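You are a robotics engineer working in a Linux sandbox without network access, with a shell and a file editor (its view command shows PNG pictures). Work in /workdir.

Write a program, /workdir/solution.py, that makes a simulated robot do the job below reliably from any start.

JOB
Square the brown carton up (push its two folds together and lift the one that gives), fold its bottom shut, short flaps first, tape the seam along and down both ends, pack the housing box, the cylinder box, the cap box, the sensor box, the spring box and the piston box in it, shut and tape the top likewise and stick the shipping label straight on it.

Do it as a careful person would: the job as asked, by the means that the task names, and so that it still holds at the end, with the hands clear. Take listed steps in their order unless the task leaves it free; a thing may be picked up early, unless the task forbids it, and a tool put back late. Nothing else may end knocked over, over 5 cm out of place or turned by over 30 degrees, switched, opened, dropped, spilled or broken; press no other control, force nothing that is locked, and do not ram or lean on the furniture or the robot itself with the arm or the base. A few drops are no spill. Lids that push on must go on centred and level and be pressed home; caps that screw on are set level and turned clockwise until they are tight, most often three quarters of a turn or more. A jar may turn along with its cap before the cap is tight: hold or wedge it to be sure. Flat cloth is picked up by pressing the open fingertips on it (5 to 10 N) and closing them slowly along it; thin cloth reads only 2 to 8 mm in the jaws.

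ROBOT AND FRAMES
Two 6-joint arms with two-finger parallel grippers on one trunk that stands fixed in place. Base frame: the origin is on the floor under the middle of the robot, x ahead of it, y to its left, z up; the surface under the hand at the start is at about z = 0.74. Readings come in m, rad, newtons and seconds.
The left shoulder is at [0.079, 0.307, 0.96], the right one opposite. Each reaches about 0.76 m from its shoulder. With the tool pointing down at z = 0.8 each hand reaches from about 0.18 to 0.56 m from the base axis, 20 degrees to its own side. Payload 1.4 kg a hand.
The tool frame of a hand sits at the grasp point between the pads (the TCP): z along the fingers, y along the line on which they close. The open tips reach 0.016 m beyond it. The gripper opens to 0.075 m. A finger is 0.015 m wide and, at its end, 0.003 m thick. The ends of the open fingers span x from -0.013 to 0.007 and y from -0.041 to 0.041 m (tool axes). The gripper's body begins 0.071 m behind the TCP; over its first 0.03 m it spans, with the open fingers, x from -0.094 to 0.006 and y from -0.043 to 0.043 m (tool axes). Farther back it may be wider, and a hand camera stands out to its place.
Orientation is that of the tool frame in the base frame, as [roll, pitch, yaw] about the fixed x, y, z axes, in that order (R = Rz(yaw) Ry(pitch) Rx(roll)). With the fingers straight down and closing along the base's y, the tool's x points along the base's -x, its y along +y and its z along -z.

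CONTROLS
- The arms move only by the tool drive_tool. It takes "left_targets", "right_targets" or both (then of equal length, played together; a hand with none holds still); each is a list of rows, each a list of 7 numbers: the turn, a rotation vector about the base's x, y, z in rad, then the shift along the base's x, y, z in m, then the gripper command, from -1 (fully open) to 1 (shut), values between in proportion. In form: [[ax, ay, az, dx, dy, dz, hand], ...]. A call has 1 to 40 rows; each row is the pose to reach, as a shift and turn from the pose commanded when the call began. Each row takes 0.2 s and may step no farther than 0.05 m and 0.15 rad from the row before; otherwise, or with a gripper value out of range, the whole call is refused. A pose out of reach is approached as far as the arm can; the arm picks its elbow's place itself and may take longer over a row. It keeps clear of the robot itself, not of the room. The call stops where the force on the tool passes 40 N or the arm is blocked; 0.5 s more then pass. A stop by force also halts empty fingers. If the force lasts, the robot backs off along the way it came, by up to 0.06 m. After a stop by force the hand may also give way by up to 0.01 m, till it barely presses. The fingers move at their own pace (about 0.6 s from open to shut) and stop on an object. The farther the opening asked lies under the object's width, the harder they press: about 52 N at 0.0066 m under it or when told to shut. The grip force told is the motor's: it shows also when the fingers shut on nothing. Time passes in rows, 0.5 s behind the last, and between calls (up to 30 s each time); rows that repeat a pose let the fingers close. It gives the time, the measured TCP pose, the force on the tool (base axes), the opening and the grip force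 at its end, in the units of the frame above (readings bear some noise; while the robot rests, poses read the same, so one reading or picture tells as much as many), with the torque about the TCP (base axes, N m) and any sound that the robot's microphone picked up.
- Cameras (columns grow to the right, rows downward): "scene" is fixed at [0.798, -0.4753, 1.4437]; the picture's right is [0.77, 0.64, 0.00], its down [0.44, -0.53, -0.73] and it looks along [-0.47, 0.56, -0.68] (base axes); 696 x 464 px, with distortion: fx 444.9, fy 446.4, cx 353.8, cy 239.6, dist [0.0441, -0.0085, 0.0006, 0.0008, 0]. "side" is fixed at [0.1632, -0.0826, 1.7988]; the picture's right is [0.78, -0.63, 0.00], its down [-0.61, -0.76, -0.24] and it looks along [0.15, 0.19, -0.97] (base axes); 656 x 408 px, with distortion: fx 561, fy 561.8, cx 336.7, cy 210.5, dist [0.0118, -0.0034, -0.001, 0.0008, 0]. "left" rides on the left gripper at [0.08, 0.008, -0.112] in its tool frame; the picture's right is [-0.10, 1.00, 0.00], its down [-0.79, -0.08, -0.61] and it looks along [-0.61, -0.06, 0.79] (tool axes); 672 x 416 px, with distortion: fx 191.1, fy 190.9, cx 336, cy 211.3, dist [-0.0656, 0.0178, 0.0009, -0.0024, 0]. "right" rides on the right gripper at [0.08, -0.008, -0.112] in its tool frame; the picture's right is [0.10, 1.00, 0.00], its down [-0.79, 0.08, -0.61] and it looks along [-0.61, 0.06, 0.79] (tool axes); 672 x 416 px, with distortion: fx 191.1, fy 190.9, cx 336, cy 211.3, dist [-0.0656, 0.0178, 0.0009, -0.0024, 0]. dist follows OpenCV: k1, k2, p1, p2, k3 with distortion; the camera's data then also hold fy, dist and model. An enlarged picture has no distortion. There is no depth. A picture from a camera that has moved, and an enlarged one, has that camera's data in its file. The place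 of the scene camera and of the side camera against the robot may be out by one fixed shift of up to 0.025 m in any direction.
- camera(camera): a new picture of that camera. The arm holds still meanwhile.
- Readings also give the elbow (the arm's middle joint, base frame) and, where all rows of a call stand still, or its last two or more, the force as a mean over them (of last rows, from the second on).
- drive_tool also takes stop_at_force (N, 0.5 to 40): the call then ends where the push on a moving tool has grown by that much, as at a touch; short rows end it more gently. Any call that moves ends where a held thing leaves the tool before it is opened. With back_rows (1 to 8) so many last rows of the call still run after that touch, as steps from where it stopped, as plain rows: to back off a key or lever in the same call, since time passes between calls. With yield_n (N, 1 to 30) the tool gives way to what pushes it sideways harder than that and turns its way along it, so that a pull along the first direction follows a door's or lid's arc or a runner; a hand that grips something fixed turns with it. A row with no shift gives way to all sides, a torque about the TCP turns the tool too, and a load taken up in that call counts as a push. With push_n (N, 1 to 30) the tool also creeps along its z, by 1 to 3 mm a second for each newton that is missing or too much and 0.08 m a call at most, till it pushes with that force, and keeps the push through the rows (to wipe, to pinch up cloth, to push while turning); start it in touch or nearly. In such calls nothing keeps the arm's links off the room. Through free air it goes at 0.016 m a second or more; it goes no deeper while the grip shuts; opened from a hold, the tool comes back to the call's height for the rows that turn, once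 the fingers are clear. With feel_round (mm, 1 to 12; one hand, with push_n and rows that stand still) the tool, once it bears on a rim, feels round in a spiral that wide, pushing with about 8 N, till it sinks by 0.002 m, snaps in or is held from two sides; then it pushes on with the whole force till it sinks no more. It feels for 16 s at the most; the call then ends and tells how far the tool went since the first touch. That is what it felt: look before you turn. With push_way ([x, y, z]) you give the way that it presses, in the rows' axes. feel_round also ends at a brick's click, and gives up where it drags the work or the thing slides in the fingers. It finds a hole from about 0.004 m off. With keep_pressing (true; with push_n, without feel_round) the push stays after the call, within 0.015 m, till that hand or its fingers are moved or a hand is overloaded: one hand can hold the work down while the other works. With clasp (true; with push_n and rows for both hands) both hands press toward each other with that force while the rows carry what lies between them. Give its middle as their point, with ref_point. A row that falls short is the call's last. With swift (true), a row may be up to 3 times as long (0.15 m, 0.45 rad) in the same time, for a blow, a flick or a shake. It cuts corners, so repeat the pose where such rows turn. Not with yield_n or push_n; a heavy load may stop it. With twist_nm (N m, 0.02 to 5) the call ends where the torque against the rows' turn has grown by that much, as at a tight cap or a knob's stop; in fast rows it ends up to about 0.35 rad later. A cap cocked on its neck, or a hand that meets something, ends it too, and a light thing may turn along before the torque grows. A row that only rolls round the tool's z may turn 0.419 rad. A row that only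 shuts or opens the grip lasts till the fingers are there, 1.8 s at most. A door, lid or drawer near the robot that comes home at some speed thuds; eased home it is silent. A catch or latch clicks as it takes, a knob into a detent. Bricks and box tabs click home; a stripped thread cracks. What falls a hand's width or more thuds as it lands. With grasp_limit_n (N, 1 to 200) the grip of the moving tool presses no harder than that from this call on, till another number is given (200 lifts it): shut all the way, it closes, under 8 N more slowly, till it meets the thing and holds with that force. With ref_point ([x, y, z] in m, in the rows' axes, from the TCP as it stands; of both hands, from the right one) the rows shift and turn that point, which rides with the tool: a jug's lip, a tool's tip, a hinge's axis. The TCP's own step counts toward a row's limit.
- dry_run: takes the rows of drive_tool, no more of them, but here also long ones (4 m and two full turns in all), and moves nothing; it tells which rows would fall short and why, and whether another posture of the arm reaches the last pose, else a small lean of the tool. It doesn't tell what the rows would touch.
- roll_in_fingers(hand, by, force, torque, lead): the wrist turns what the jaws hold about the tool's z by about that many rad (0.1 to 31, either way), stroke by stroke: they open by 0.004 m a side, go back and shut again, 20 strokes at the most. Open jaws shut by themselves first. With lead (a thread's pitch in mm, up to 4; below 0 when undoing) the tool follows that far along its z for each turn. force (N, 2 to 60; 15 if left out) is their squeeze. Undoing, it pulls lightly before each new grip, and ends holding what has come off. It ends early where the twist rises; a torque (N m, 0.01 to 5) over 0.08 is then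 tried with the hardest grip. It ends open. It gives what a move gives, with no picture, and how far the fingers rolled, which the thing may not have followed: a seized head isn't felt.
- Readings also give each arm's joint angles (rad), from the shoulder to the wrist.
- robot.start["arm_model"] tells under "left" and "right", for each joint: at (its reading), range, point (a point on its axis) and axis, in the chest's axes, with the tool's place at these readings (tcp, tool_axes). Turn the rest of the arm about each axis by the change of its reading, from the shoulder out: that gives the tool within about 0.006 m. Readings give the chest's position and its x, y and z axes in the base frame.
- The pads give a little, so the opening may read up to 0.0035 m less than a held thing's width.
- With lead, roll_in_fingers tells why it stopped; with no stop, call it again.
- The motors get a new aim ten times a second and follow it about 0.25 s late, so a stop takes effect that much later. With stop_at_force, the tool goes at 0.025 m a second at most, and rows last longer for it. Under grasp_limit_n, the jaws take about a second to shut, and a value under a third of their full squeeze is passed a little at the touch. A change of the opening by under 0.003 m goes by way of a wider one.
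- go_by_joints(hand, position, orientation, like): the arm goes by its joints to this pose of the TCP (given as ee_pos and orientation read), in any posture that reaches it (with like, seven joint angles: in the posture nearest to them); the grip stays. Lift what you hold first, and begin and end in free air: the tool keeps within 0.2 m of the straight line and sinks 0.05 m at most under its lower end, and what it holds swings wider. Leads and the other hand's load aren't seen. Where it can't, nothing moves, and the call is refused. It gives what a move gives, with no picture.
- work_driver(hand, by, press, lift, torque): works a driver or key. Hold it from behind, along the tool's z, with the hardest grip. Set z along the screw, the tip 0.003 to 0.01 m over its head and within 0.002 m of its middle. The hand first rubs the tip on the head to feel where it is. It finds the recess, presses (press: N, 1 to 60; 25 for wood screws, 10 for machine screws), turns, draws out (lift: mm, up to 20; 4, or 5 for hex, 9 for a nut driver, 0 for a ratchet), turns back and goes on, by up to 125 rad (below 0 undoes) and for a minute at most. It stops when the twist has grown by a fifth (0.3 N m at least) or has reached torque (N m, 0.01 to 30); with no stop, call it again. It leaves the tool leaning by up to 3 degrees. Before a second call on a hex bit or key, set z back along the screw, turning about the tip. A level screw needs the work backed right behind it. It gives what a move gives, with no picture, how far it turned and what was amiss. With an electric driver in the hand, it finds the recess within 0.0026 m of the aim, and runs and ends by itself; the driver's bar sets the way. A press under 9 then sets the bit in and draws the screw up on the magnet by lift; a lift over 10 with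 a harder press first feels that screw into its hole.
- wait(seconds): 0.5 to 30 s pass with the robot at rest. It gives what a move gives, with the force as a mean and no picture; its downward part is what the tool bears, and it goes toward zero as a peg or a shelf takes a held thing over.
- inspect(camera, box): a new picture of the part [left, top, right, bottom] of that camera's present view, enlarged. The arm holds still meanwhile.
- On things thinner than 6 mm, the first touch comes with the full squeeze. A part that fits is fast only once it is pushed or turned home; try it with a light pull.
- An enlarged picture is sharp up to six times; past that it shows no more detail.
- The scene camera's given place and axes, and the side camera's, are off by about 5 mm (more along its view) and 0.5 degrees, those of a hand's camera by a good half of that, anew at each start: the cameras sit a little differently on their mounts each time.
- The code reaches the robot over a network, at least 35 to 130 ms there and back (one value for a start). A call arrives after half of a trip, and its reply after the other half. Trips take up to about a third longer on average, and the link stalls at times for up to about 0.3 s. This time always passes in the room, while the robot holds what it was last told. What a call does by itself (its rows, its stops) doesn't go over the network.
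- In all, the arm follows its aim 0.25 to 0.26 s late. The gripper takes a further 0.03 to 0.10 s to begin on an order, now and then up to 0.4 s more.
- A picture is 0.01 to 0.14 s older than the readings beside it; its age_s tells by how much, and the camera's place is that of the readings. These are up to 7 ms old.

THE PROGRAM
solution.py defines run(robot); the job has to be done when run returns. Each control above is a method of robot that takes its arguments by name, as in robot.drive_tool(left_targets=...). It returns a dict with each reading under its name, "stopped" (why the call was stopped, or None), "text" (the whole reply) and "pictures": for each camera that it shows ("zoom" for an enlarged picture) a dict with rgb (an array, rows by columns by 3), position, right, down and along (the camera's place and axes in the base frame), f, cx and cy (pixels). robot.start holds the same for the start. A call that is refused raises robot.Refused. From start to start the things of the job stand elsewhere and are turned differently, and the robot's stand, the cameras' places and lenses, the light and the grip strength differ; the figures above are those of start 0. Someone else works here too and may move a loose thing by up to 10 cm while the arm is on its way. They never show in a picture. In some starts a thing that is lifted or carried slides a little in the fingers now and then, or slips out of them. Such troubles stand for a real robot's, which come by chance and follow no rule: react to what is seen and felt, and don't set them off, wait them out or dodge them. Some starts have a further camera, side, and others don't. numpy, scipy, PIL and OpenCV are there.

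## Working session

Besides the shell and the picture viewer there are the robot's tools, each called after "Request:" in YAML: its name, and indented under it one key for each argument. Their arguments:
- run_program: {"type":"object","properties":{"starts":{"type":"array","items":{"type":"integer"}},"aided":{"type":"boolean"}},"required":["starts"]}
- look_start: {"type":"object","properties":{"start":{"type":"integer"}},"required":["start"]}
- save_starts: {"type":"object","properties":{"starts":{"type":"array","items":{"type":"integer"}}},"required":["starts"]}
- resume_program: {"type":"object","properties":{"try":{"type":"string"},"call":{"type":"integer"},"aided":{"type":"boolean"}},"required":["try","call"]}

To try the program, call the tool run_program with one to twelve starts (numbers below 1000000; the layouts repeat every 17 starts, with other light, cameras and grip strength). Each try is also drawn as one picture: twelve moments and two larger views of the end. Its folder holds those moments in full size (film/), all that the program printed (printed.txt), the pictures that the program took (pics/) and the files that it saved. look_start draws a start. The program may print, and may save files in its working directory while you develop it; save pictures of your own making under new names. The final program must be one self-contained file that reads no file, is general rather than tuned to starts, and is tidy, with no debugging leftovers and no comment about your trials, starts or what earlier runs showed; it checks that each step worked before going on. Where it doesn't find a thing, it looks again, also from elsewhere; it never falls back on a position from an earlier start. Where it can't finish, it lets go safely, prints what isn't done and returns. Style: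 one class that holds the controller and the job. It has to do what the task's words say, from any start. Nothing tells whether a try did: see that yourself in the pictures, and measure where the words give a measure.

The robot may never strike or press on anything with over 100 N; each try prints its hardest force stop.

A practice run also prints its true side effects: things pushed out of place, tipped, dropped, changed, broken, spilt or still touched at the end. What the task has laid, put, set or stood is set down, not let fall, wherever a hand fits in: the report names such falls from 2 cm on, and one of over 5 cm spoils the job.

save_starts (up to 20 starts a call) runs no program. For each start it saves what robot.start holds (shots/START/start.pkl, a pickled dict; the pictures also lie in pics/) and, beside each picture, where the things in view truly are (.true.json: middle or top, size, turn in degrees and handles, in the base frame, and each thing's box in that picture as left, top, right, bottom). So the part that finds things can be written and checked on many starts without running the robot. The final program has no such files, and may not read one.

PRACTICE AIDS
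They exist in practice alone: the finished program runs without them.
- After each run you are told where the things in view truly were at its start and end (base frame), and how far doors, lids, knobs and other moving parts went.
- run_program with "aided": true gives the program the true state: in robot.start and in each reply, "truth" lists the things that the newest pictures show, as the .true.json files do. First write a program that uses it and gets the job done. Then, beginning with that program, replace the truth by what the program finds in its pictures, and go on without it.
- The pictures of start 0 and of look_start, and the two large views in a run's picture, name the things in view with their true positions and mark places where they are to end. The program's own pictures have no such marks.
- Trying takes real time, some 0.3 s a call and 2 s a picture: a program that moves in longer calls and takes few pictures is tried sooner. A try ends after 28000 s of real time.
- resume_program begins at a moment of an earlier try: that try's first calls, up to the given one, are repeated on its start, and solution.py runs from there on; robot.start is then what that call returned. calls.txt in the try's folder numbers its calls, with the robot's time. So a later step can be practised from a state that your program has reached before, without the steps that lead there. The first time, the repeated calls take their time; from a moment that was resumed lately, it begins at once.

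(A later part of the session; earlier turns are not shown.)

View /workdir/v/a.png

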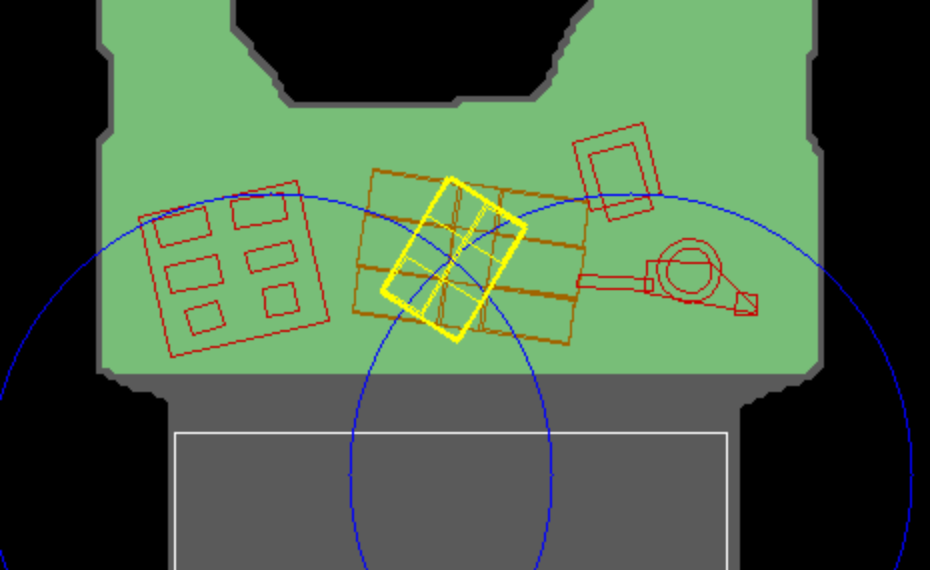

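```bash
cd /workdir; wc -l src/*; cat src/e_moves.py
```

```text
   101 src/a_geom.py
   106 src/b_arm.py
   467 src/c_vision.py
   124 src/d_aims.py
   573 src/e_moves.py
   377 src/f_core.py
   126 src/g_survey.py
   441 src/h_carton.py
    73 src/i_job.py
  2388 total
# ---------------------------------------------------------------- recipes
# In the frame of the carton's site x runs along the carton to the right and y away from the robot.

def leaning(along, away, x):
    """A tool that points down, then by one angle along x and by another away from the robot."""
    return turn(X, away) @ frame(sin(along) * X - cos(along) * Z, x=x)


def watching(height, yaw, hands):
    """Each hand turns its camera to the end of the carton on its own side."""
    def steps(*choice):
        aims = {}
        for hand, (around, above, distance, roll) in zip(hands, np.reshape(choice, (-1, 4))):
            back = SIDE[hand] * cos(above) * heading(around) + sin(above) * Z
            rot = frame(-back, x=Z) @ turn(Z, -SIDE[hand] * roll) @ turn(Y, 10)
            aims[hand] = touching(height * Z + distance * back, rot, WIDE, at=EYE)
        return [Step(**aims)]

    return Recipe(steps, [choice for hand in hands for choice in (
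        (-120, np.clip(-90 - 20 * SIDE[hand] - yaw, -55, 55), 120), (25, 42, 55), (0.3, 0.38, 0.48), (-20, 70, 120))])


def carrying(take, give, shift, friction=0.0):
    """Takes hold as one recipe says, goes to another site and lets go as another says, backwards."""
    def steps(*choice):
        first, last = take.steps(*choice), give.steps(*choice)
        way = first[-1:]
        for share in np.linspace(0, 1, 4 + int(abs(shift[2]) / 15))[1:]:
            aims = {hand: blend(aim, getattr(last[-1], hand), share) for hand, aim in aims_of(first[-1]).items()}
            for hand, aim in aims_of(*at_site(share * shift, [Step(**aims)])).items():
                aims[hand] = aim._replace(force=aim.force + friction * unit(aim.pos - getattr(way[-1], hand).pos))
            way.append(Step(**aims, pace=0.01, hold=2 * int(share)))
        return first + way[1:] + at_site(shift, [later._replace(**aims_of(step), grips=None)
                                                 for step, later in zip(last[::-1], last[-1:] + last[::-1])])

    return Recipe(steps, take.choices)


def pressing():
    """Both hands press on the flat carton, so that it slides along with them."""
    def steps(*choice):
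        def both(height, force, **how):
            return Step(*(touching(vec(x, y, TABLE + height), leaning(along, away, heading(yaw)), 0, -force * Z)
                          for x, y, along, away, yaw in (choice[:5], choice[5:])), **how)

        return [both(0.1, 0), both(0.025, 0), both(0.008, 4, pace=0.005, hold=1)]

    return Recipe(steps, [(-0.08, -0.05, 0.02), (-0.04, 0, 0.04), (-15, 15, 35), (-10, 10, 40), (-150, -90, -30),
                          (0.13, 0.19, 0.23), (-0.04, 0, 0.04), (-35, -15, 15), (-10, 10, 40), (-150, -90, -30)])


SQUARING_CHOICES = [(-0.025, -0.005, 0.02), (0.005, 0.011, 0.012), (2, 7, 35), (2, 7, 35)]


def on_folds(raised, aside, *leans):
    """Functions for the aims of the shut fingertips: the left at its fold, the right on the arc of the other."""
    def tip(side, x, z, force):
        return touching(vec(x, aside, TABLE + z), leaning(-32 * side, leans[side > 0], -Y - 0.22 * side * X), 0,
                        force, CORNER)

    def left(back=0.0, up=0.0, force=ZERO):
        return tip(-1, -END - back, 0.0025 + up, force)

    def right(angle, radius=0.15, push=0):
        return tip(1, 0.111 + radius * cos(angle), 0.0084 + raised + radius * sin(angle), -push * X)

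    return left, right


def squaring(raised=0.0):
    """The fingertips push the folds together, level with the creases; the right one lifts its fold over."""
    def steps(aside, spare, *leans):
        left, right = on_folds(raised, aside, *leans)
        beside = right(0, 0.152 + spare)
        return [Step(left(spare, 0.1), shifted(beside, 0.1 * Z)), Step(left(spare, 0.02), shifted(beside, 0.02 * Z)),
                Step(left(spare, -0.003, -5 * Z), shifted(beside, -0.008 * Z, force=-5 * Z), 0.004, 1),
                Step(left(spare, 0.002), beside, 0.004), Step(left(0.002), right(0, 0.155), 0.004, exact=True),
                Step(left(-0.005), right(0, 0.146), 0.004),
                *(Step(left(0, 0, push * X - min(push, 5) * Z), right(angle, 0.15 - angle / 25000, push), 0.008)
                  for angle, push in ((0, 16), (12, 16), (25, 13), (45, 6), (60, 4), (80, 3), (105, 2))),
                Step(left(0.01, 0.05), right(108, 0.145)), Step(left(0.12, 0.2)),
                *(Step(None, right(angle, radius), 0.008, hold) for angle, radius, hold in
                  ((125, 0.143, 0), (148, 0.143, 8), (138, 0.153, 0), (120, 0.158, 0), (100, 0.164, 0),
                   (75, 0.172, 0), (65, 0.21, 0)))]

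    return Recipe(steps, SQUARING_CHOICES)


def squaring_on(corner):
    """Goes on with a carton that has opened only to this angle: the right hand pushes on the wall below the fold."""
    def steps(aside, spare, *leans):
        left, right = on_folds(0, aside, *leans)
        beside, backing = shifted(right(0.7 * corner), 0.015 * X), left(0, 0, vec(4, 0, -5))
        return [Step(left(spare, 0.1), shifted(beside, 0.08 * Z)), Step(left(spare, 0.002), beside, 0.01, exact=True),
                Step(left(), right(0.7 * corner, 0.14), 0.005), Step(backing, right(max(corner, 50), 0.125, 4), 0.006),
                *(Step(backing, right(angle, radius, push), 0.006, hold) for angle, radius, push, hold in
                  ((80, 0.12, 3, 0), (112, 0.12, 3, 15), (85, 0.13, 0, 0), (50, 0.15, 0, 0))),
                Step(left(spare, 0.002), pace=0.01), Step(left(0.12, 0.2), right(60, 0.21))]

    return Recipe(steps, SQUARING_CHOICES)


def clasping(point):
    """The shut fingertips press on both ends of the carton, level with this point between them."""
    def steps(*leans):
        def both(spare, up=0.0, **how):
            return Step(*(touching(point + side * (END + 0.002 + spare) * X + up * Z,
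                                   leaning(-side * along, away, -Y - 0.42 * side * X), 0,
                                   ZERO if spare else -7 * side * X, CORNER)
                          for side, (along, away) in ((-1, leans[:2]), (1, leans[2:]))), **how)

        return [both(0.04, 0.11), both(0.025), both(0.003, pace=0.01, exact=True), both(0, pace=0.005, hold=1)]

    return Recipe(steps, [(28, 36, 45), (0, 25, 55)] * 2)


def rolling(depth, height, near, above, middle=0.0):
    """Clasps the ends off centre and lifts, so that the carton tips a quarter turn away from the robot.

    `depth` and `height` are the carton's half sizes; the clasp is `near` and `above` from its middle.
    """
    start, apex, end = (clasping(vec(0, middle + y, TABLE + z)) for y, z in (
        (-near, height + above), (above, np.hypot(depth + near, height + above) + 0.012), (above, depth + near)))

    def steps(*leans):
        high, beside, _, down = end.steps(*leans)
        return [*start.steps(*leans), apex.steps(*leans)[-1]._replace(hold=4), down._replace(hold=3),
                beside._replace(pace=0.01),
                Step(*(shifted(aim, vec(0.01 * side, 0, -0.05)) for side, aim in zip((-1, 1), high)))]

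    return Recipe(steps, start.choices)


OFF_MIDDLE = (RIM - FACE) / 2
ROLL_DOWN = rolling(FLANK, RIM - OFF_MIDDLE, 0.055, 0.05)
ROLL_OVER = rolling(RIM - OFF_MIDDLE, FLANK, 0.009, 0.006, middle=-OFF_MIDDLE)


def pinching(corner):
    """Both hands pinch the upright short flaps of the tube."""
    def steps(*leans):
        def both(height, opening, **how):
            return Step(*(Aim(vec(side * (END - CARD / 2), 0, TABLE + RIM + SHORT_HINGE + FLAP + height),
                              turn(Z, corner - 90) @ leaning(0, lean, -Y), opening)
                          for side, lean in zip((-1, 1), leans)), **how)

        return [both(0.035, 0.04), both(-0.013, 0.04, pace=0.015), both(-0.013, 0, hold=4, grips=CARD),
                both(-0.009, 0)]

    return Recipe(steps, [(0, 15, 45), (0, 15, 45)])


def overbending(corner):
    """Both hands bend the corners of a tube that springs back far past square, and then set it square."""
    def steps(*leans):
        above, beside, down, _ = pinching(91).steps(*leans)
        far = Step(*(aim._replace(torque=0.2 * Z) for aim in pinching(130).steps(*leans)[-1][:2]), hold=10)
        return [*pinching(corner).steps(*leans), far, down._replace(hold=1), beside._replace(hold=3), above]

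    return Recipe(steps, pinching(corner).choices)


TUCKING_SITE = vec(0.39, 0, -75)


def tucking(centre, deepest):
    """The open fingertips bend both short flaps inward, far past level, because they spring back."""
    def on_flap(side, lean, angle, force, up):
        inward, radius = -side * X, np.interp(angle, (30, 110, 150), (0.062, 0.04, 0.05))
        normal = sin(angle) * Z - cos(angle) * inward
        point = (vec(side * (END - CARD / 2), 0, centre + SHORT_HINGE + up)
                 + radius * (sin(angle) * inward + cos(angle) * Z) + CARD / 2 * normal)
        rot = leaning(-side * np.interp(angle, (110, 150, 175), (35, 22, 4)), lean, -inward)
        return touching(point, rot, 0.05, -force * normal, CORNER)

    def steps(*leans):
        def both(angle, force=0, up=0.0, **how):
            return Step(*(on_flap(side, lean, angle, force, up) for side, lean in zip((-1, 1), leans)), **how)

        angles = np.linspace(10, deepest, 9)
        return [both(-25, up=0.04), both(-20), *(both(angle, 4, pace=0.008) for angle in angles),
                both(deepest, 4, hold=7), *(both(angle, pace=0.015) for angle in angles[-2:2:-2]), both(40, up=0.05)]

    return Recipe(steps, [(-5, 3, 9), (-5, 3, 9)])


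def on_far_flap(centre, x, along, angle=0, opening=0, up=0.0, force=ZERO, torque=ZERO):
    """The left hand at the rim of the far long flap, which is folded by this angle."""
    hinge, rot = vec(x, FLANK - CARD / 2, centre + LONG_HINGE), leaning(along, angle, -X)
    pos = hinge + turn(X, angle) @ ((0.06 + up) * Z)
    return Aim(pos, rot, opening, force, rot.T @ (hinge - pos), torque)


def towing(centre, bent=0):
    """The left hand pinches the far flap, which stands bent by this angle."""
    def steps(x, along):
        pinch = partial(on_far_flap, centre, x, along, bent)
        return [Step(pinch(0.04, 0.05)), Step(pinch(0.04), pace=0.015), Step(pinch(), hold=4, grips=CARD)]

    return Recipe(steps, [(-0.08, -0.02, 0.04), (-20, 10, 50)])


def splaying(centre, side):
    """The left hand bends the far (1) or the near (-1) long flap a little outward, out of the short flaps' way."""
    def steps(x, along):
        pinch = partial(on_far_flap, centre, x, along)
        return at_site((0, (side - 1) * (FLANK - CARD / 2), 0), [
            *towing(centre).steps(x, along), Step(pinch(-7 * side, force=-4 * Z, torque=-0.2 * side * X), hold=3),
            Step(pinch(-4 * side)), Step(pinch(-4 * side, 0.04), hold=2), Step(pinch(0, 0.04, 0.05))])

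    return Recipe(steps, towing(centre).choices)


TUBE_WEIGHT = 1.5
HOIST_CHOICES = [(-0.04, -0.01, 0.01), (-20, 15, 50), (18, 28, 40)]


def hoisting(corner=88):
    """A finger lifts the upper near flap of the lying tube till it lines up with the hand, which then pinches it."""
    def steps(x, along, first):
        def at(tilt, opening=0, above=0.0, back=0.0, by=ZERO):
            rim = vec(WIDTH * cos(corner), 0.015 - back - 2 * RIM, 1.5 * CARD + WIDTH * sin(corner) + above)
            return Aim(vec(x, RIM, TABLE) + turn(X, -tilt) @ rim + by, leaning(along, 90 - max(tilt, first), -X),
                       opening, TUBE_WEIGHT * by.any() * Z)

        astride = at(0, 0.05, 0.002, -0.002)
        return [Step(shifted(astride, turn(X, -first) @ (-0.06 * Y))), Step(astride, pace=0.012, exact=True),
                Step(at(first / 2, 0.034, 0.01), pace=0.008), Step(at(first, 0.014, 0.004), pace=0.008),
                Step(at(first), hold=4, grips=CARD), Step(at(first + 6, by=0.01 * Z), pace=0.008),
                Step(at(62, by=vec(0, -0.125, 0.022)), pace=0.008, grips=CARD)]

    return Recipe(steps, HOIST_CHOICES)


def dangling():
    """The left hand holds the upright tube by its far flap, just clear of the table."""
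    def steps(x, along, _):
        *way, pinch = towing(TABLE + RIM).steps(x, along)
        return [*way, pinch, Step(shifted(pinch.left, 0.022 * Z, force=TUBE_WEIGHT * Z), pace=0.005, hold=2)]

    return Recipe(steps, HOIST_CHOICES)


HOLD_CHOICES = [(-0.085, -0.07, -0.055), (25, 38, 55)]


def holding_down(centre, x, along, force, angle=90, tilt=0, opening=0.05):
    """The left hand's open fingertips on the far flap, and on both long flaps once they are shut."""
    normal = sin(angle) * Z + cos(angle) * Y
    point = (vec(x + 0.008, FLANK - CARD / 2, centre + LONG_HINGE + 0.003 * (1 - tilt / 62))
             + np.interp(angle, (65, 90), (0.055, 0.05)) * (cos(angle) * Z - sin(angle) * Y) + CARD * normal)
    aim = touching(point, leaning(along, tilt, -X), opening, -force * normal, CORNER + opening / 2 * Y)
    return aim._replace(at=CORNER) if force > 12 else aim


NEAR_CHOICES = [(-0.02, -0.005, 0.04), (-45, -25, 0), (20, 30, 50), (-130, -90, -30)]


def on_near_flap(centre, x, along, away, yaw, angle, force=0, up=0.0):
    """The right hand's shut fingertips on the outside of the near long flap."""
    normal = sin(angle) * Z - cos(angle) * Y
    point = (vec(x, CARD / 2 - FLANK, centre + LONG_HINGE + up) + 0.007 * normal
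             + np.interp(angle, (40, 90), (0.062, 0.052)) * (sin(angle) * Y + cos(angle) * Z))
    return touching(point, leaning(along, away, heading(yaw)), 0, -force * normal)


def folding_near(near, backing):
    """Steps in which the right hand folds the near flap; `backing` gives the left hand's aim against a level push."""
    return [Step(backing(force * cos(angle)), near(angle, force), 0.01, short=0.015 * (angle == 90))
            for angle, force in ((0, 2), (20, 9), (45, 8.5), (70, 9), (90, 10))]


def shutting_bottom(bent=0):
    """The left hand folds the far flap part of the way and backs the tube, while the right one folds the near flap."""
    def steps(x, along, right_x, *right):
        def far(angle, backing=0.0):
            return on_far_flap(TABLE + RIM, x, along, angle, force=vec(0, -0.8 * backing, -6),
                               torque=vec(0.3 + angle / 400, 0, 0.8 * backing * (x - right_x)))

        near, down = partial(on_near_flap, TABLE + RIM, right_x, *right), partial(holding_down, TABLE + RIM, x, along)
        above, *pinch = towing(TABLE + RIM, bent).steps(x, along)
        return [above._replace(right=near(-25, 0, 0.03)), *pinch, Step(far(15), near(-20)), Step(far(26)),
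                *folding_near(near, partial(far, 26)), Step(far(45), near(90, 12), 0.01), Step(far(62), pace=0.01),
                *(Step(down(13, *how), pace=0.01)
                  for how in ((62, 55, 0.015), (64, 40, 0.03), (68, 20, 0.045), (75,), (90,))),
< truncated lines 297-314 >
...n the near one over the packed carton's short flaps, which spring up.

    The sloping edge of the right hand's fingers lies level on the rims of both till the left hand has bent the far
    flap over them, and then presses that flap down by its rim.
    """
    def steps(along, hold_along, low_away, high_away, rim_x, rim_yaw, *right):
        def far(angle):
            return pinch(angle, force=-3 * Z, torque=(0.3 + angle / 400) * X)

        def edge(share, x, y, yaw, height, force=0):
            rot = turn(Z, yaw) @ leaning(-37, np.interp(height, (0.06, 0.1), (low_away, high_away)), -X)
            return touching(vec(x, y, TABLE + FACE + SHORT_HINGE + height), rot, 0, -force * Z,
                            TIP - 0.008 * X - share * vec(0.086, 0, 0.061))

        def on_rim(angle, force=0, up=0.0):
            return edge(0.75, rim_x, FLAP * (1 - sin(angle)), rim_yaw, 0.006 + FLAP * cos(angle) + up, force)

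        near, pinch = partial(on_near_flap, TABLE + FACE, *right), partial(on_far_flap, TABLE + FACE, -0.096, along)
        bridge = partial(edge, 0.5, -0.002, 0.05 * sin(low_away) - 0.027, 0)
        down, *finish = pressing_shut(TABLE + FACE, hold_along, near)
        return [Step(pinch(bent, 0.04, 0.045), bridge(0.1)), Step(pinch(bent, 0.04), bridge(0.04), 0.015),
                Step(right=bridge(-0.007, 7), pace=0.006, hold=1, short=0.016), Step(pinch(bent), hold=4, grips=CARD),
                Step(far(15)), Step(far(40), hold=1, grips=CARD), Step(right=bridge(0.1), pace=0.012),
                Step(far(50), on_rim(50, up=0.04)), Step(right=on_rim(50), pace=0.01),
                Step(pinch(50), on_rim(50, 7), 0.006), Step(pinch(50, 0.024), hold=2),
                Step(pinch(50, 0.024, 0.04), pace=0.01), Step(shifted(down.left, 0.09 * Z)),
                *(Step(right=on_rim(angle, 10), pace=0.008) for angle in (60, 75, 90)), Step(shifted(down.left, ZERO)),
                down, Step(right=on_rim(90, up=0.1), pace=0.015), Step(right=near(-25, 0, 0.045)),
                Step(right=near(-20)), *finish]

    return Recipe(steps, [(64, 70, 76), (15, 28, 45), (-5, 3, 13), (0, 10, 28), (0.035, 0.065, 0.09), (-60, -40, -20)]
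                  + NEAR_CHOICES)


def shutting_again(centre, bent):
    """Presses down long flaps that have sprung back, the far one to this angle."""
    def steps(along, *right):
        far = partial(holding_down, centre, -0.072, along, tilt=-14, opening=0.012)
        near = partial(on_near_flap, centre, *right)
        return [Step(shifted(far(0, 15), 0.02 * Z), near(-25, 0, 0.03)), Step(far(0, bent - 15), near(-20), 0.015),
                *(Step(far(force, angle), near(0, 2), 0.008) for force, angle in np.linspace((3, bent), (12, 90), 4)),
                *pressing_shut(centre, along, near)]

    return Recipe(steps, [(15, 30, 55)] + NEAR_CHOICES)


# A grasp is the pose of the tool in the frame of what it holds.
GUN_GRASP = vec(-0.045, -0.0175, -0.003), leaning(30, 0, X)
GUN_LOAD = Load("gun", np.array([
    *((x, -0.0175, 0, 0.016) for x in (-0.135, -0.11, -0.085)), (0.12, -0.038, 0, 0.028),
    *((*vec(0.035, 0.0095, 0) + 0.028 * heading(angle), 0.028) for angle in range(0, 360, 60))]), 4.3, 0.01 * X)


def holding(load, grasp, point, rot, at=ZERO, force=ZERO):
    """The aim that gives a held thing this turn and brings its point `at` to the given point."""
    pos, back = -grasp[1].T @ grasp[0], grasp[1].T
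    return touching(point, rot @ grasp[1], 0, force, pos + back @ at,
                    load=load._replace(balls=placed(load.balls, pos, back), centre=pos + back @ load.centre))


def taking(hand, held, width, opening):
    """Steps that take up a thing of this width; `held` is the aim that holds it where it lies."""
    empty = held._replace(load=NO_LOAD._replace(squeeze=held.load.squeeze), opening=opening)
    return [Step(**{hand: aim}, **how) for aim, how in (
        (shifted(empty, 0.07 * Z), {}), (empty, {"pace": 0.012, "hold": 1}),
        (empty._replace(opening=0), {"hold": 6, "grips": width}), (shifted(held, 0.006 * Z), {"pace": 0.005}),
        (shifted(held, 0.07 * Z), {"pace": 0.015, "grips": width}))]


def taking_gun(grasp=GUN_GRASP):
    return Recipe(partial(taking, "right", holding(GUN_LOAD, grasp, *resting_gun("gun")), 0.022),
                  [(0.044, 0.058, 0.06)])


def handle_grasps(stance):
    """Ways to hold the handle of a gun that rests in this stance."""
    return [(vec(x, -0.0175, 0), resting_gun(stance)[1].T @ leaning(along, 0, way * X))
            for x, along, way in ((-0.05, 20, 1), (-0.05, 0, 1), (-0.065, -20, 1), (-0.08, 30, -1), (-0.095, 8, -1))]


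def fetching_gun(stance, grasp):
    """Takes up a gun that has fallen; it lines up with the leaning fingers as it rises."""
    def steps(lean):
        pos, rot = resting_gun(stance)
        held = holding(GUN_LOAD, grasp, pos + rot @ grasp[0], turn(X, lean) @ rot, grasp[0])
        above, beside, shut, *lift = taking("right", held, np.abs(rot[1]) @ (0, 0.022, 0.031), 0.06)
        return [above, beside, shut._replace(grips=None), *lift]

    return Recipe(steps, [(-28, 0, 28)])


def tipping_gun(stance, grasp):
    """Sets the gun down past its balance, so that it comes to rest in the next stance, unless it is in its own."""
    def steps(tipped, *place):
        held = holding(GUN_LOAD, grasp, *resting_gun(stance, tipped))
        free = held._replace(opening=0.065, load=NO_LOAD)
        clear = shifted(free, -0.05 * free.rot[:, 2])
        return at_site(place, [Step(right=shifted(held, 0.07 * Z)), Step(right=held, pace=0.006, hold=1),
                               Step(right=free, hold=4), Step(right=clear, pace=0.005),
                               Step(right=shifted(clear, 0.09 * Z))])

    tipped = {"gun": 0, "gun on hub": 76}.get(stance, 52)
    return Recipe(steps, [(tipped - 6, tipped, tipped + 6), (-0.04, 0, 0.04), (-0.03, 0, 0.1), (-30, 0, 30)])


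TAPING_SITE = vec(0.45, -0.05, -37)
LEG = 0.055


def taping(centre, grasp=GUN_GRASP):
    """Rolls tape up the right end, along the seam and down the left end, and cuts it off.

    The left hand holds the flaps till the tape does, and then backs the carton from beside the seam.
    """
    def steps(hold_x, hold_along, skew, back_x, back_y, back_along, back_away, back_yaw):
        def roll(x, z, tilt, along=0, up=0, **how):
            rot = turn(Z, skew * np.interp(tilt, (62, 88), (1, 0))) @ turn(Y, tilt) @ turn(X, 90)
            aim = holding(GUN_LOAD, grasp, vec(x, 0.003, centre + FACE + z), rot, ROLLER, vec(along, 0, up))
            return Step(right=aim, **{"pace": 0.006, **how})

        def back(y, along=0):
            return touching(vec(back_x, y, centre + FACE + 0.002), leaning(back_along, back_away, heading(back_yaw)),
                            0, vec(along, 0, -15))

        hold, out, radius = holding_down(centre, hold_x, hold_along, 18), END + ROLLER_RADIUS, ROLLER_RADIUS
        beside, behind = back(0.058), back(back_y)
        return [roll(out + 0.03, 0.03, 80, left=shifted(hold, 0.04 * Z)), Step(hold, pace=0.01),
                roll(out + 0.018, 0.003 - LEG, 88, pace=0.02, exact=True),
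                roll(out, 0.003 - LEG, 88, -7, hold=2, left=hold._replace(force=hold.force + 2.5 * X)),
                roll(out, -0.017, 88, -6.5, 0.5, exact=True),
                roll(out, -0.008, 88, -1.2, 0.5, left=hold), roll(out - 0.003, 0.017, 88, -1, 0.5),
                roll(END - 0.007, radius + 0.01, 88, -0.5, hold=1), roll(END - 0.012, radius, 88, -0.5, -7),
                roll(0.035, radius, 78, -0.5, -10, exact=True),
                Step(shifted(hold, ZERO), pace=0.01), Step(shifted(hold, vec(-0.02, 0.02, 0.04), opening=0)),
                Step(shifted(beside, 0.03 * Z)), Step(beside, pace=0.01),
                roll(-0.04, radius, 60, -0.5, -10), roll(0.025 - END, radius, 47, -0.5, -10),
                *(Step(aim, pace=0.015) for aim in (shifted(beside, 0.015 * Z), shifted(behind, 0.015 * Z), behind)),
                roll(0.004 - END, radius, 44, 0, -3.5), roll(-out - 0.003, 0.004, 43, 0, -0.5),
                roll(-out - 0.005, -0.015, 42), roll(-out, -0.012, 41, 3, -0.5, exact=True),
                roll(-out, -0.012, 40, 8, -0.5, left=back(back_y, -3), exact=True),
                roll(-out, -LEG, 40, 8, -0.5), roll(-out, 0.001 - LEG, 62, 4, -1),
                roll(-out - 0.025, 0.005 - LEG, 62, left=behind), roll(-out - 0.025, 0.05, 62, pace=0.015),
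                Step(shifted(behind, 0.04 * Z), pace=0.015)]

    return Recipe(steps, HOLD_CHOICES + [(-6, 0, 6), (-0.05, -0.01, 0.03), (0, 0.008, 0.022), (-10, 15, 45),
                                         (-56, -44, -20), (120, 180, 240)])


# Where each box goes in the carton: its middle, what it stands on, the grasp's place along it and the tool's lean.
Slot = namedtuple("Slot", "x y above grasp along")
SLOTS = {"housing": Slot(0.055, 0.03, 0, -0.037, 8), "cylinder": Slot(0.055, -0.03, 0, -0.037, 8),
         "cap": Slot(-0.036, -0.03, 0, 0.035, 0), "sensor": Slot(-0.032, 0.03, 0, 0.031, 0),
         "spring": Slot(0.004, -0.03, 0.036, 0.005, 4), "piston": Slot(0.004, 0.03, 0.03, 0.005, 4)}
CARTON_FLOOR = TABLE + 0.008
PACKING_SITE = vec(0.41, 0.0, -40)


def box_load(name):
    length, width, height = BOXES[name][1]
    return Load(name, np.array([(x * (length / 2 - 0.012), y * (width / 2 - 0.012), 0.014, 0.014)
                                for x in (-1, 0, 1) for y in (-1, 1)]), 0.8, height / 2 * Z, BOX_SQUEEZE)


def box_grasp(name, lean=0, pitch=0):
    slot = SLOTS[name]
    return touching(vec(slot.grasp, 0, BOXES[name][1][2] - 0.014), leaning(slot.along + pitch, lean, -X))[:2]


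def taking_box(name):
    """Takes up a box, in the frame of its place."""
    def steps(*leans):
        held, width = holding(box_load(name), box_grasp(name, *leans), BOARD_TOP * Z, np.eye(3)), BOXES[name][1][1]
        return taking("left", held, width, width + 0.02)

    return Recipe(steps, [(-25, 0, 25), (-10, 0, 10)])


def laying(stance):
    """Leans a box that stands on its end or edge over till it tips, and lets go."""
    wide, thick, tall = FALLEN[stance][1]
    balls = [(x * (wide / 2 - 0.012), 0, z, 0.014) for x in (-1, 0, 1) for z in (0.016, tall - 0.014)]
    load = Load("", np.array(balls), 0, ZERO, BOX_SQUEEZE)

    def steps(along, away):
        def at(angle):
            grasp = touching((tall - 0.018) * Z, leaning(along, away, -X))[:2]
            return holding(load, grasp, vec(0, -thick / 2, BOARD_TOP), turn(X, angle), -thick / 2 * Y)

        free = at(56)._replace(opening=thick + 0.012, load=NO_LOAD)
        return [*taking("left", at(0), thick, thick + 0.024)[:3], *(Step(at(angle), pace=0.008) for angle in (28, 56)),
                Step(free, hold=3), Step(shifted(free, -0.04 * free.rot[:, 2]), pace=0.005),
                Step(shifted(free, 0.06 * Z - 0.04 * free.rot[:, 2]))]

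    return Recipe(steps, [(-30, 0, 30), (-45, -22, 0)])


def stowing(name, slid=ZERO):
    """Lowers a box between the upright flaps and sets it down in its slot; the fingers may have `slid` on it."""
    slot, width = SLOTS[name], BOXES[name][1][1]
    grasp, opening = (box_grasp(name)[0] + slid, box_grasp(name)[1]), width + 0.006

    def steps(tilt):
        def at(x, y, z, along=0, force=0):
            rot, point = turn(X, 8 * y / 0.03) @ turn(Y, -along), vec(x, y, z)
            return holding(box_load(name), grasp, point, rot, slot.grasp * X, -force * Z)

        x, foot, back = slot.x + slot.grasp, CARTON_FLOOR + slot.above + 0.003, 0.014 * (slot.x < 0)
        way = [at(x, 0, TABLE + FACE + RIM + 0.018 + (0.044 + slot.grasp) * sin(tilt), tilt),
               at(x, 0.3 * slot.y, CARTON_FLOOR + 0.09, 0.3 * tilt), at(x - back, slot.y, CARTON_FLOOR + 0.05),
               at(x - back, slot.y, foot + 0.022), at(x, slot.y, foot + 0.018)]
        down = at(x, slot.y, foot, force=1.5)
        return [*(Step(aim, pace=0.012) for aim in way), Step(down, pace=0.006, hold=1, grips=width, short=0.018),
                Step(shifted(down, 0.001 * Z, opening=opening, load=NO_LOAD), hold=3),
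                *(Step(aim._replace(opening=opening, load=NO_LOAD), pace=0.015) for aim in way[::-1])]

    return Recipe(steps, [(0, 15, 35)])


LABEL_SPOT = vec(0, -0.036, 0)
CARTON_TOP = TABLE + 2 * FACE

# Ways to hold the label: the side on which the hand's camera is, the hand's skew in the plane of its pads,
# and by how much the label is turned against the carton.
Pinch = namedtuple("Pinch", "side skew turned")
PINCHES = [Pinch(-1, 0, ZERO), Pinch(-1, 12, ZERO), Pinch(1, -50, vec(0, 0, 180))]


def label_load(pinch):
    balls = np.array([(x, 0, z, 0.02) for x in (-0.025, 0.025) for z in (0.05, 0.1)])
    return Load("label", placed(balls, ZERO, turn(Y, -pinch.side * pinch.skew)), 0, ZERO)


def on_label(middle, pinch, back=0.0, up=0.0, opening=0, load=NO_LOAD):
    """The right hand at the free end of a label that lies with its middle at this point."""
    rot = turn(Y, 35) @ turn(Z, pinch.skew) @ frame(X, x=pinch.side * Y)
    return touching(middle + vec(-0.043 - back, 0, up), rot, opening, load=load)


def taking_label(pinch):
    """Pinches the end that sticks out of the feeder and peels the label off."""
    at = partial(on_label, (TABLE + FEEDER_HEIGHT) * Z, pinch)
    return Recipe(lambda: [
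        Step(right=at(0.05, 0.06, 0.035)), Step(right=at(0.025, 0.01, 0.035), pace=0.015),
        Step(right=at(0, -0.001, 0.035), pace=0.005, exact=True), Step(right=at(0, 0.002), hold=4),
        Step(right=at(0.01, 0.02), pace=0.005), Step(right=at(0.04, 0.11, load=label_load(pinch)), pace=0.01)], [])


def labelling(pinch):
    """Lays the label on a long flap, its hanging end first, and draws the fingers out from under it."""
    at = partial(on_label, LABEL_SPOT + CARTON_TOP * Z, pinch)
    return Recipe(lambda: at_site(pinch.turned, [
        Step(right=at(-0.03, 0.11, load=label_load(pinch))), Step(right=at(-0.03, 0.085), pace=0.01, exact=True),
        *(Step(right=at(0.1 * cos(angle) - 0.1, 0.1 * sin(angle)), pace=0.005) for angle in (45, 30, 18, 6)),
        Step(right=at(0, 0.008, 0.012), hold=3), Step(right=at(0.028, 0.007, 0.012), pace=0.003),
        Step(right=at(0.04, 0.06, 0.012))]), [])


def dabbing():
    """The fingertips press the label down spot by spot, in the frame of its place."""
    def steps(along):
        def at(x, opening, up, force=0):
            return touching(vec(x, 0, CARTON_TOP + up), leaning(along, 0, -X), opening, -force * Z)

        return [Step(right=at(-0.045, 0.054, 0.06)), *(
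            step for opening, way in ((0.054, 1), (0.018, -1)) for x in np.linspace(-0.046, 0.046, 6)[::way]
            for step in (Step(right=at(x, opening, 0.008)), Step(right=at(x, opening, 0, 8), pace=0.008, hold=2),
                         Step(right=at(x, opening, 0.008), pace=0.012, hold=1))), Step(right=at(-0.045, 0.018, 0.06))]

    return Recipe(steps, [(-25, 0, 25)])
```

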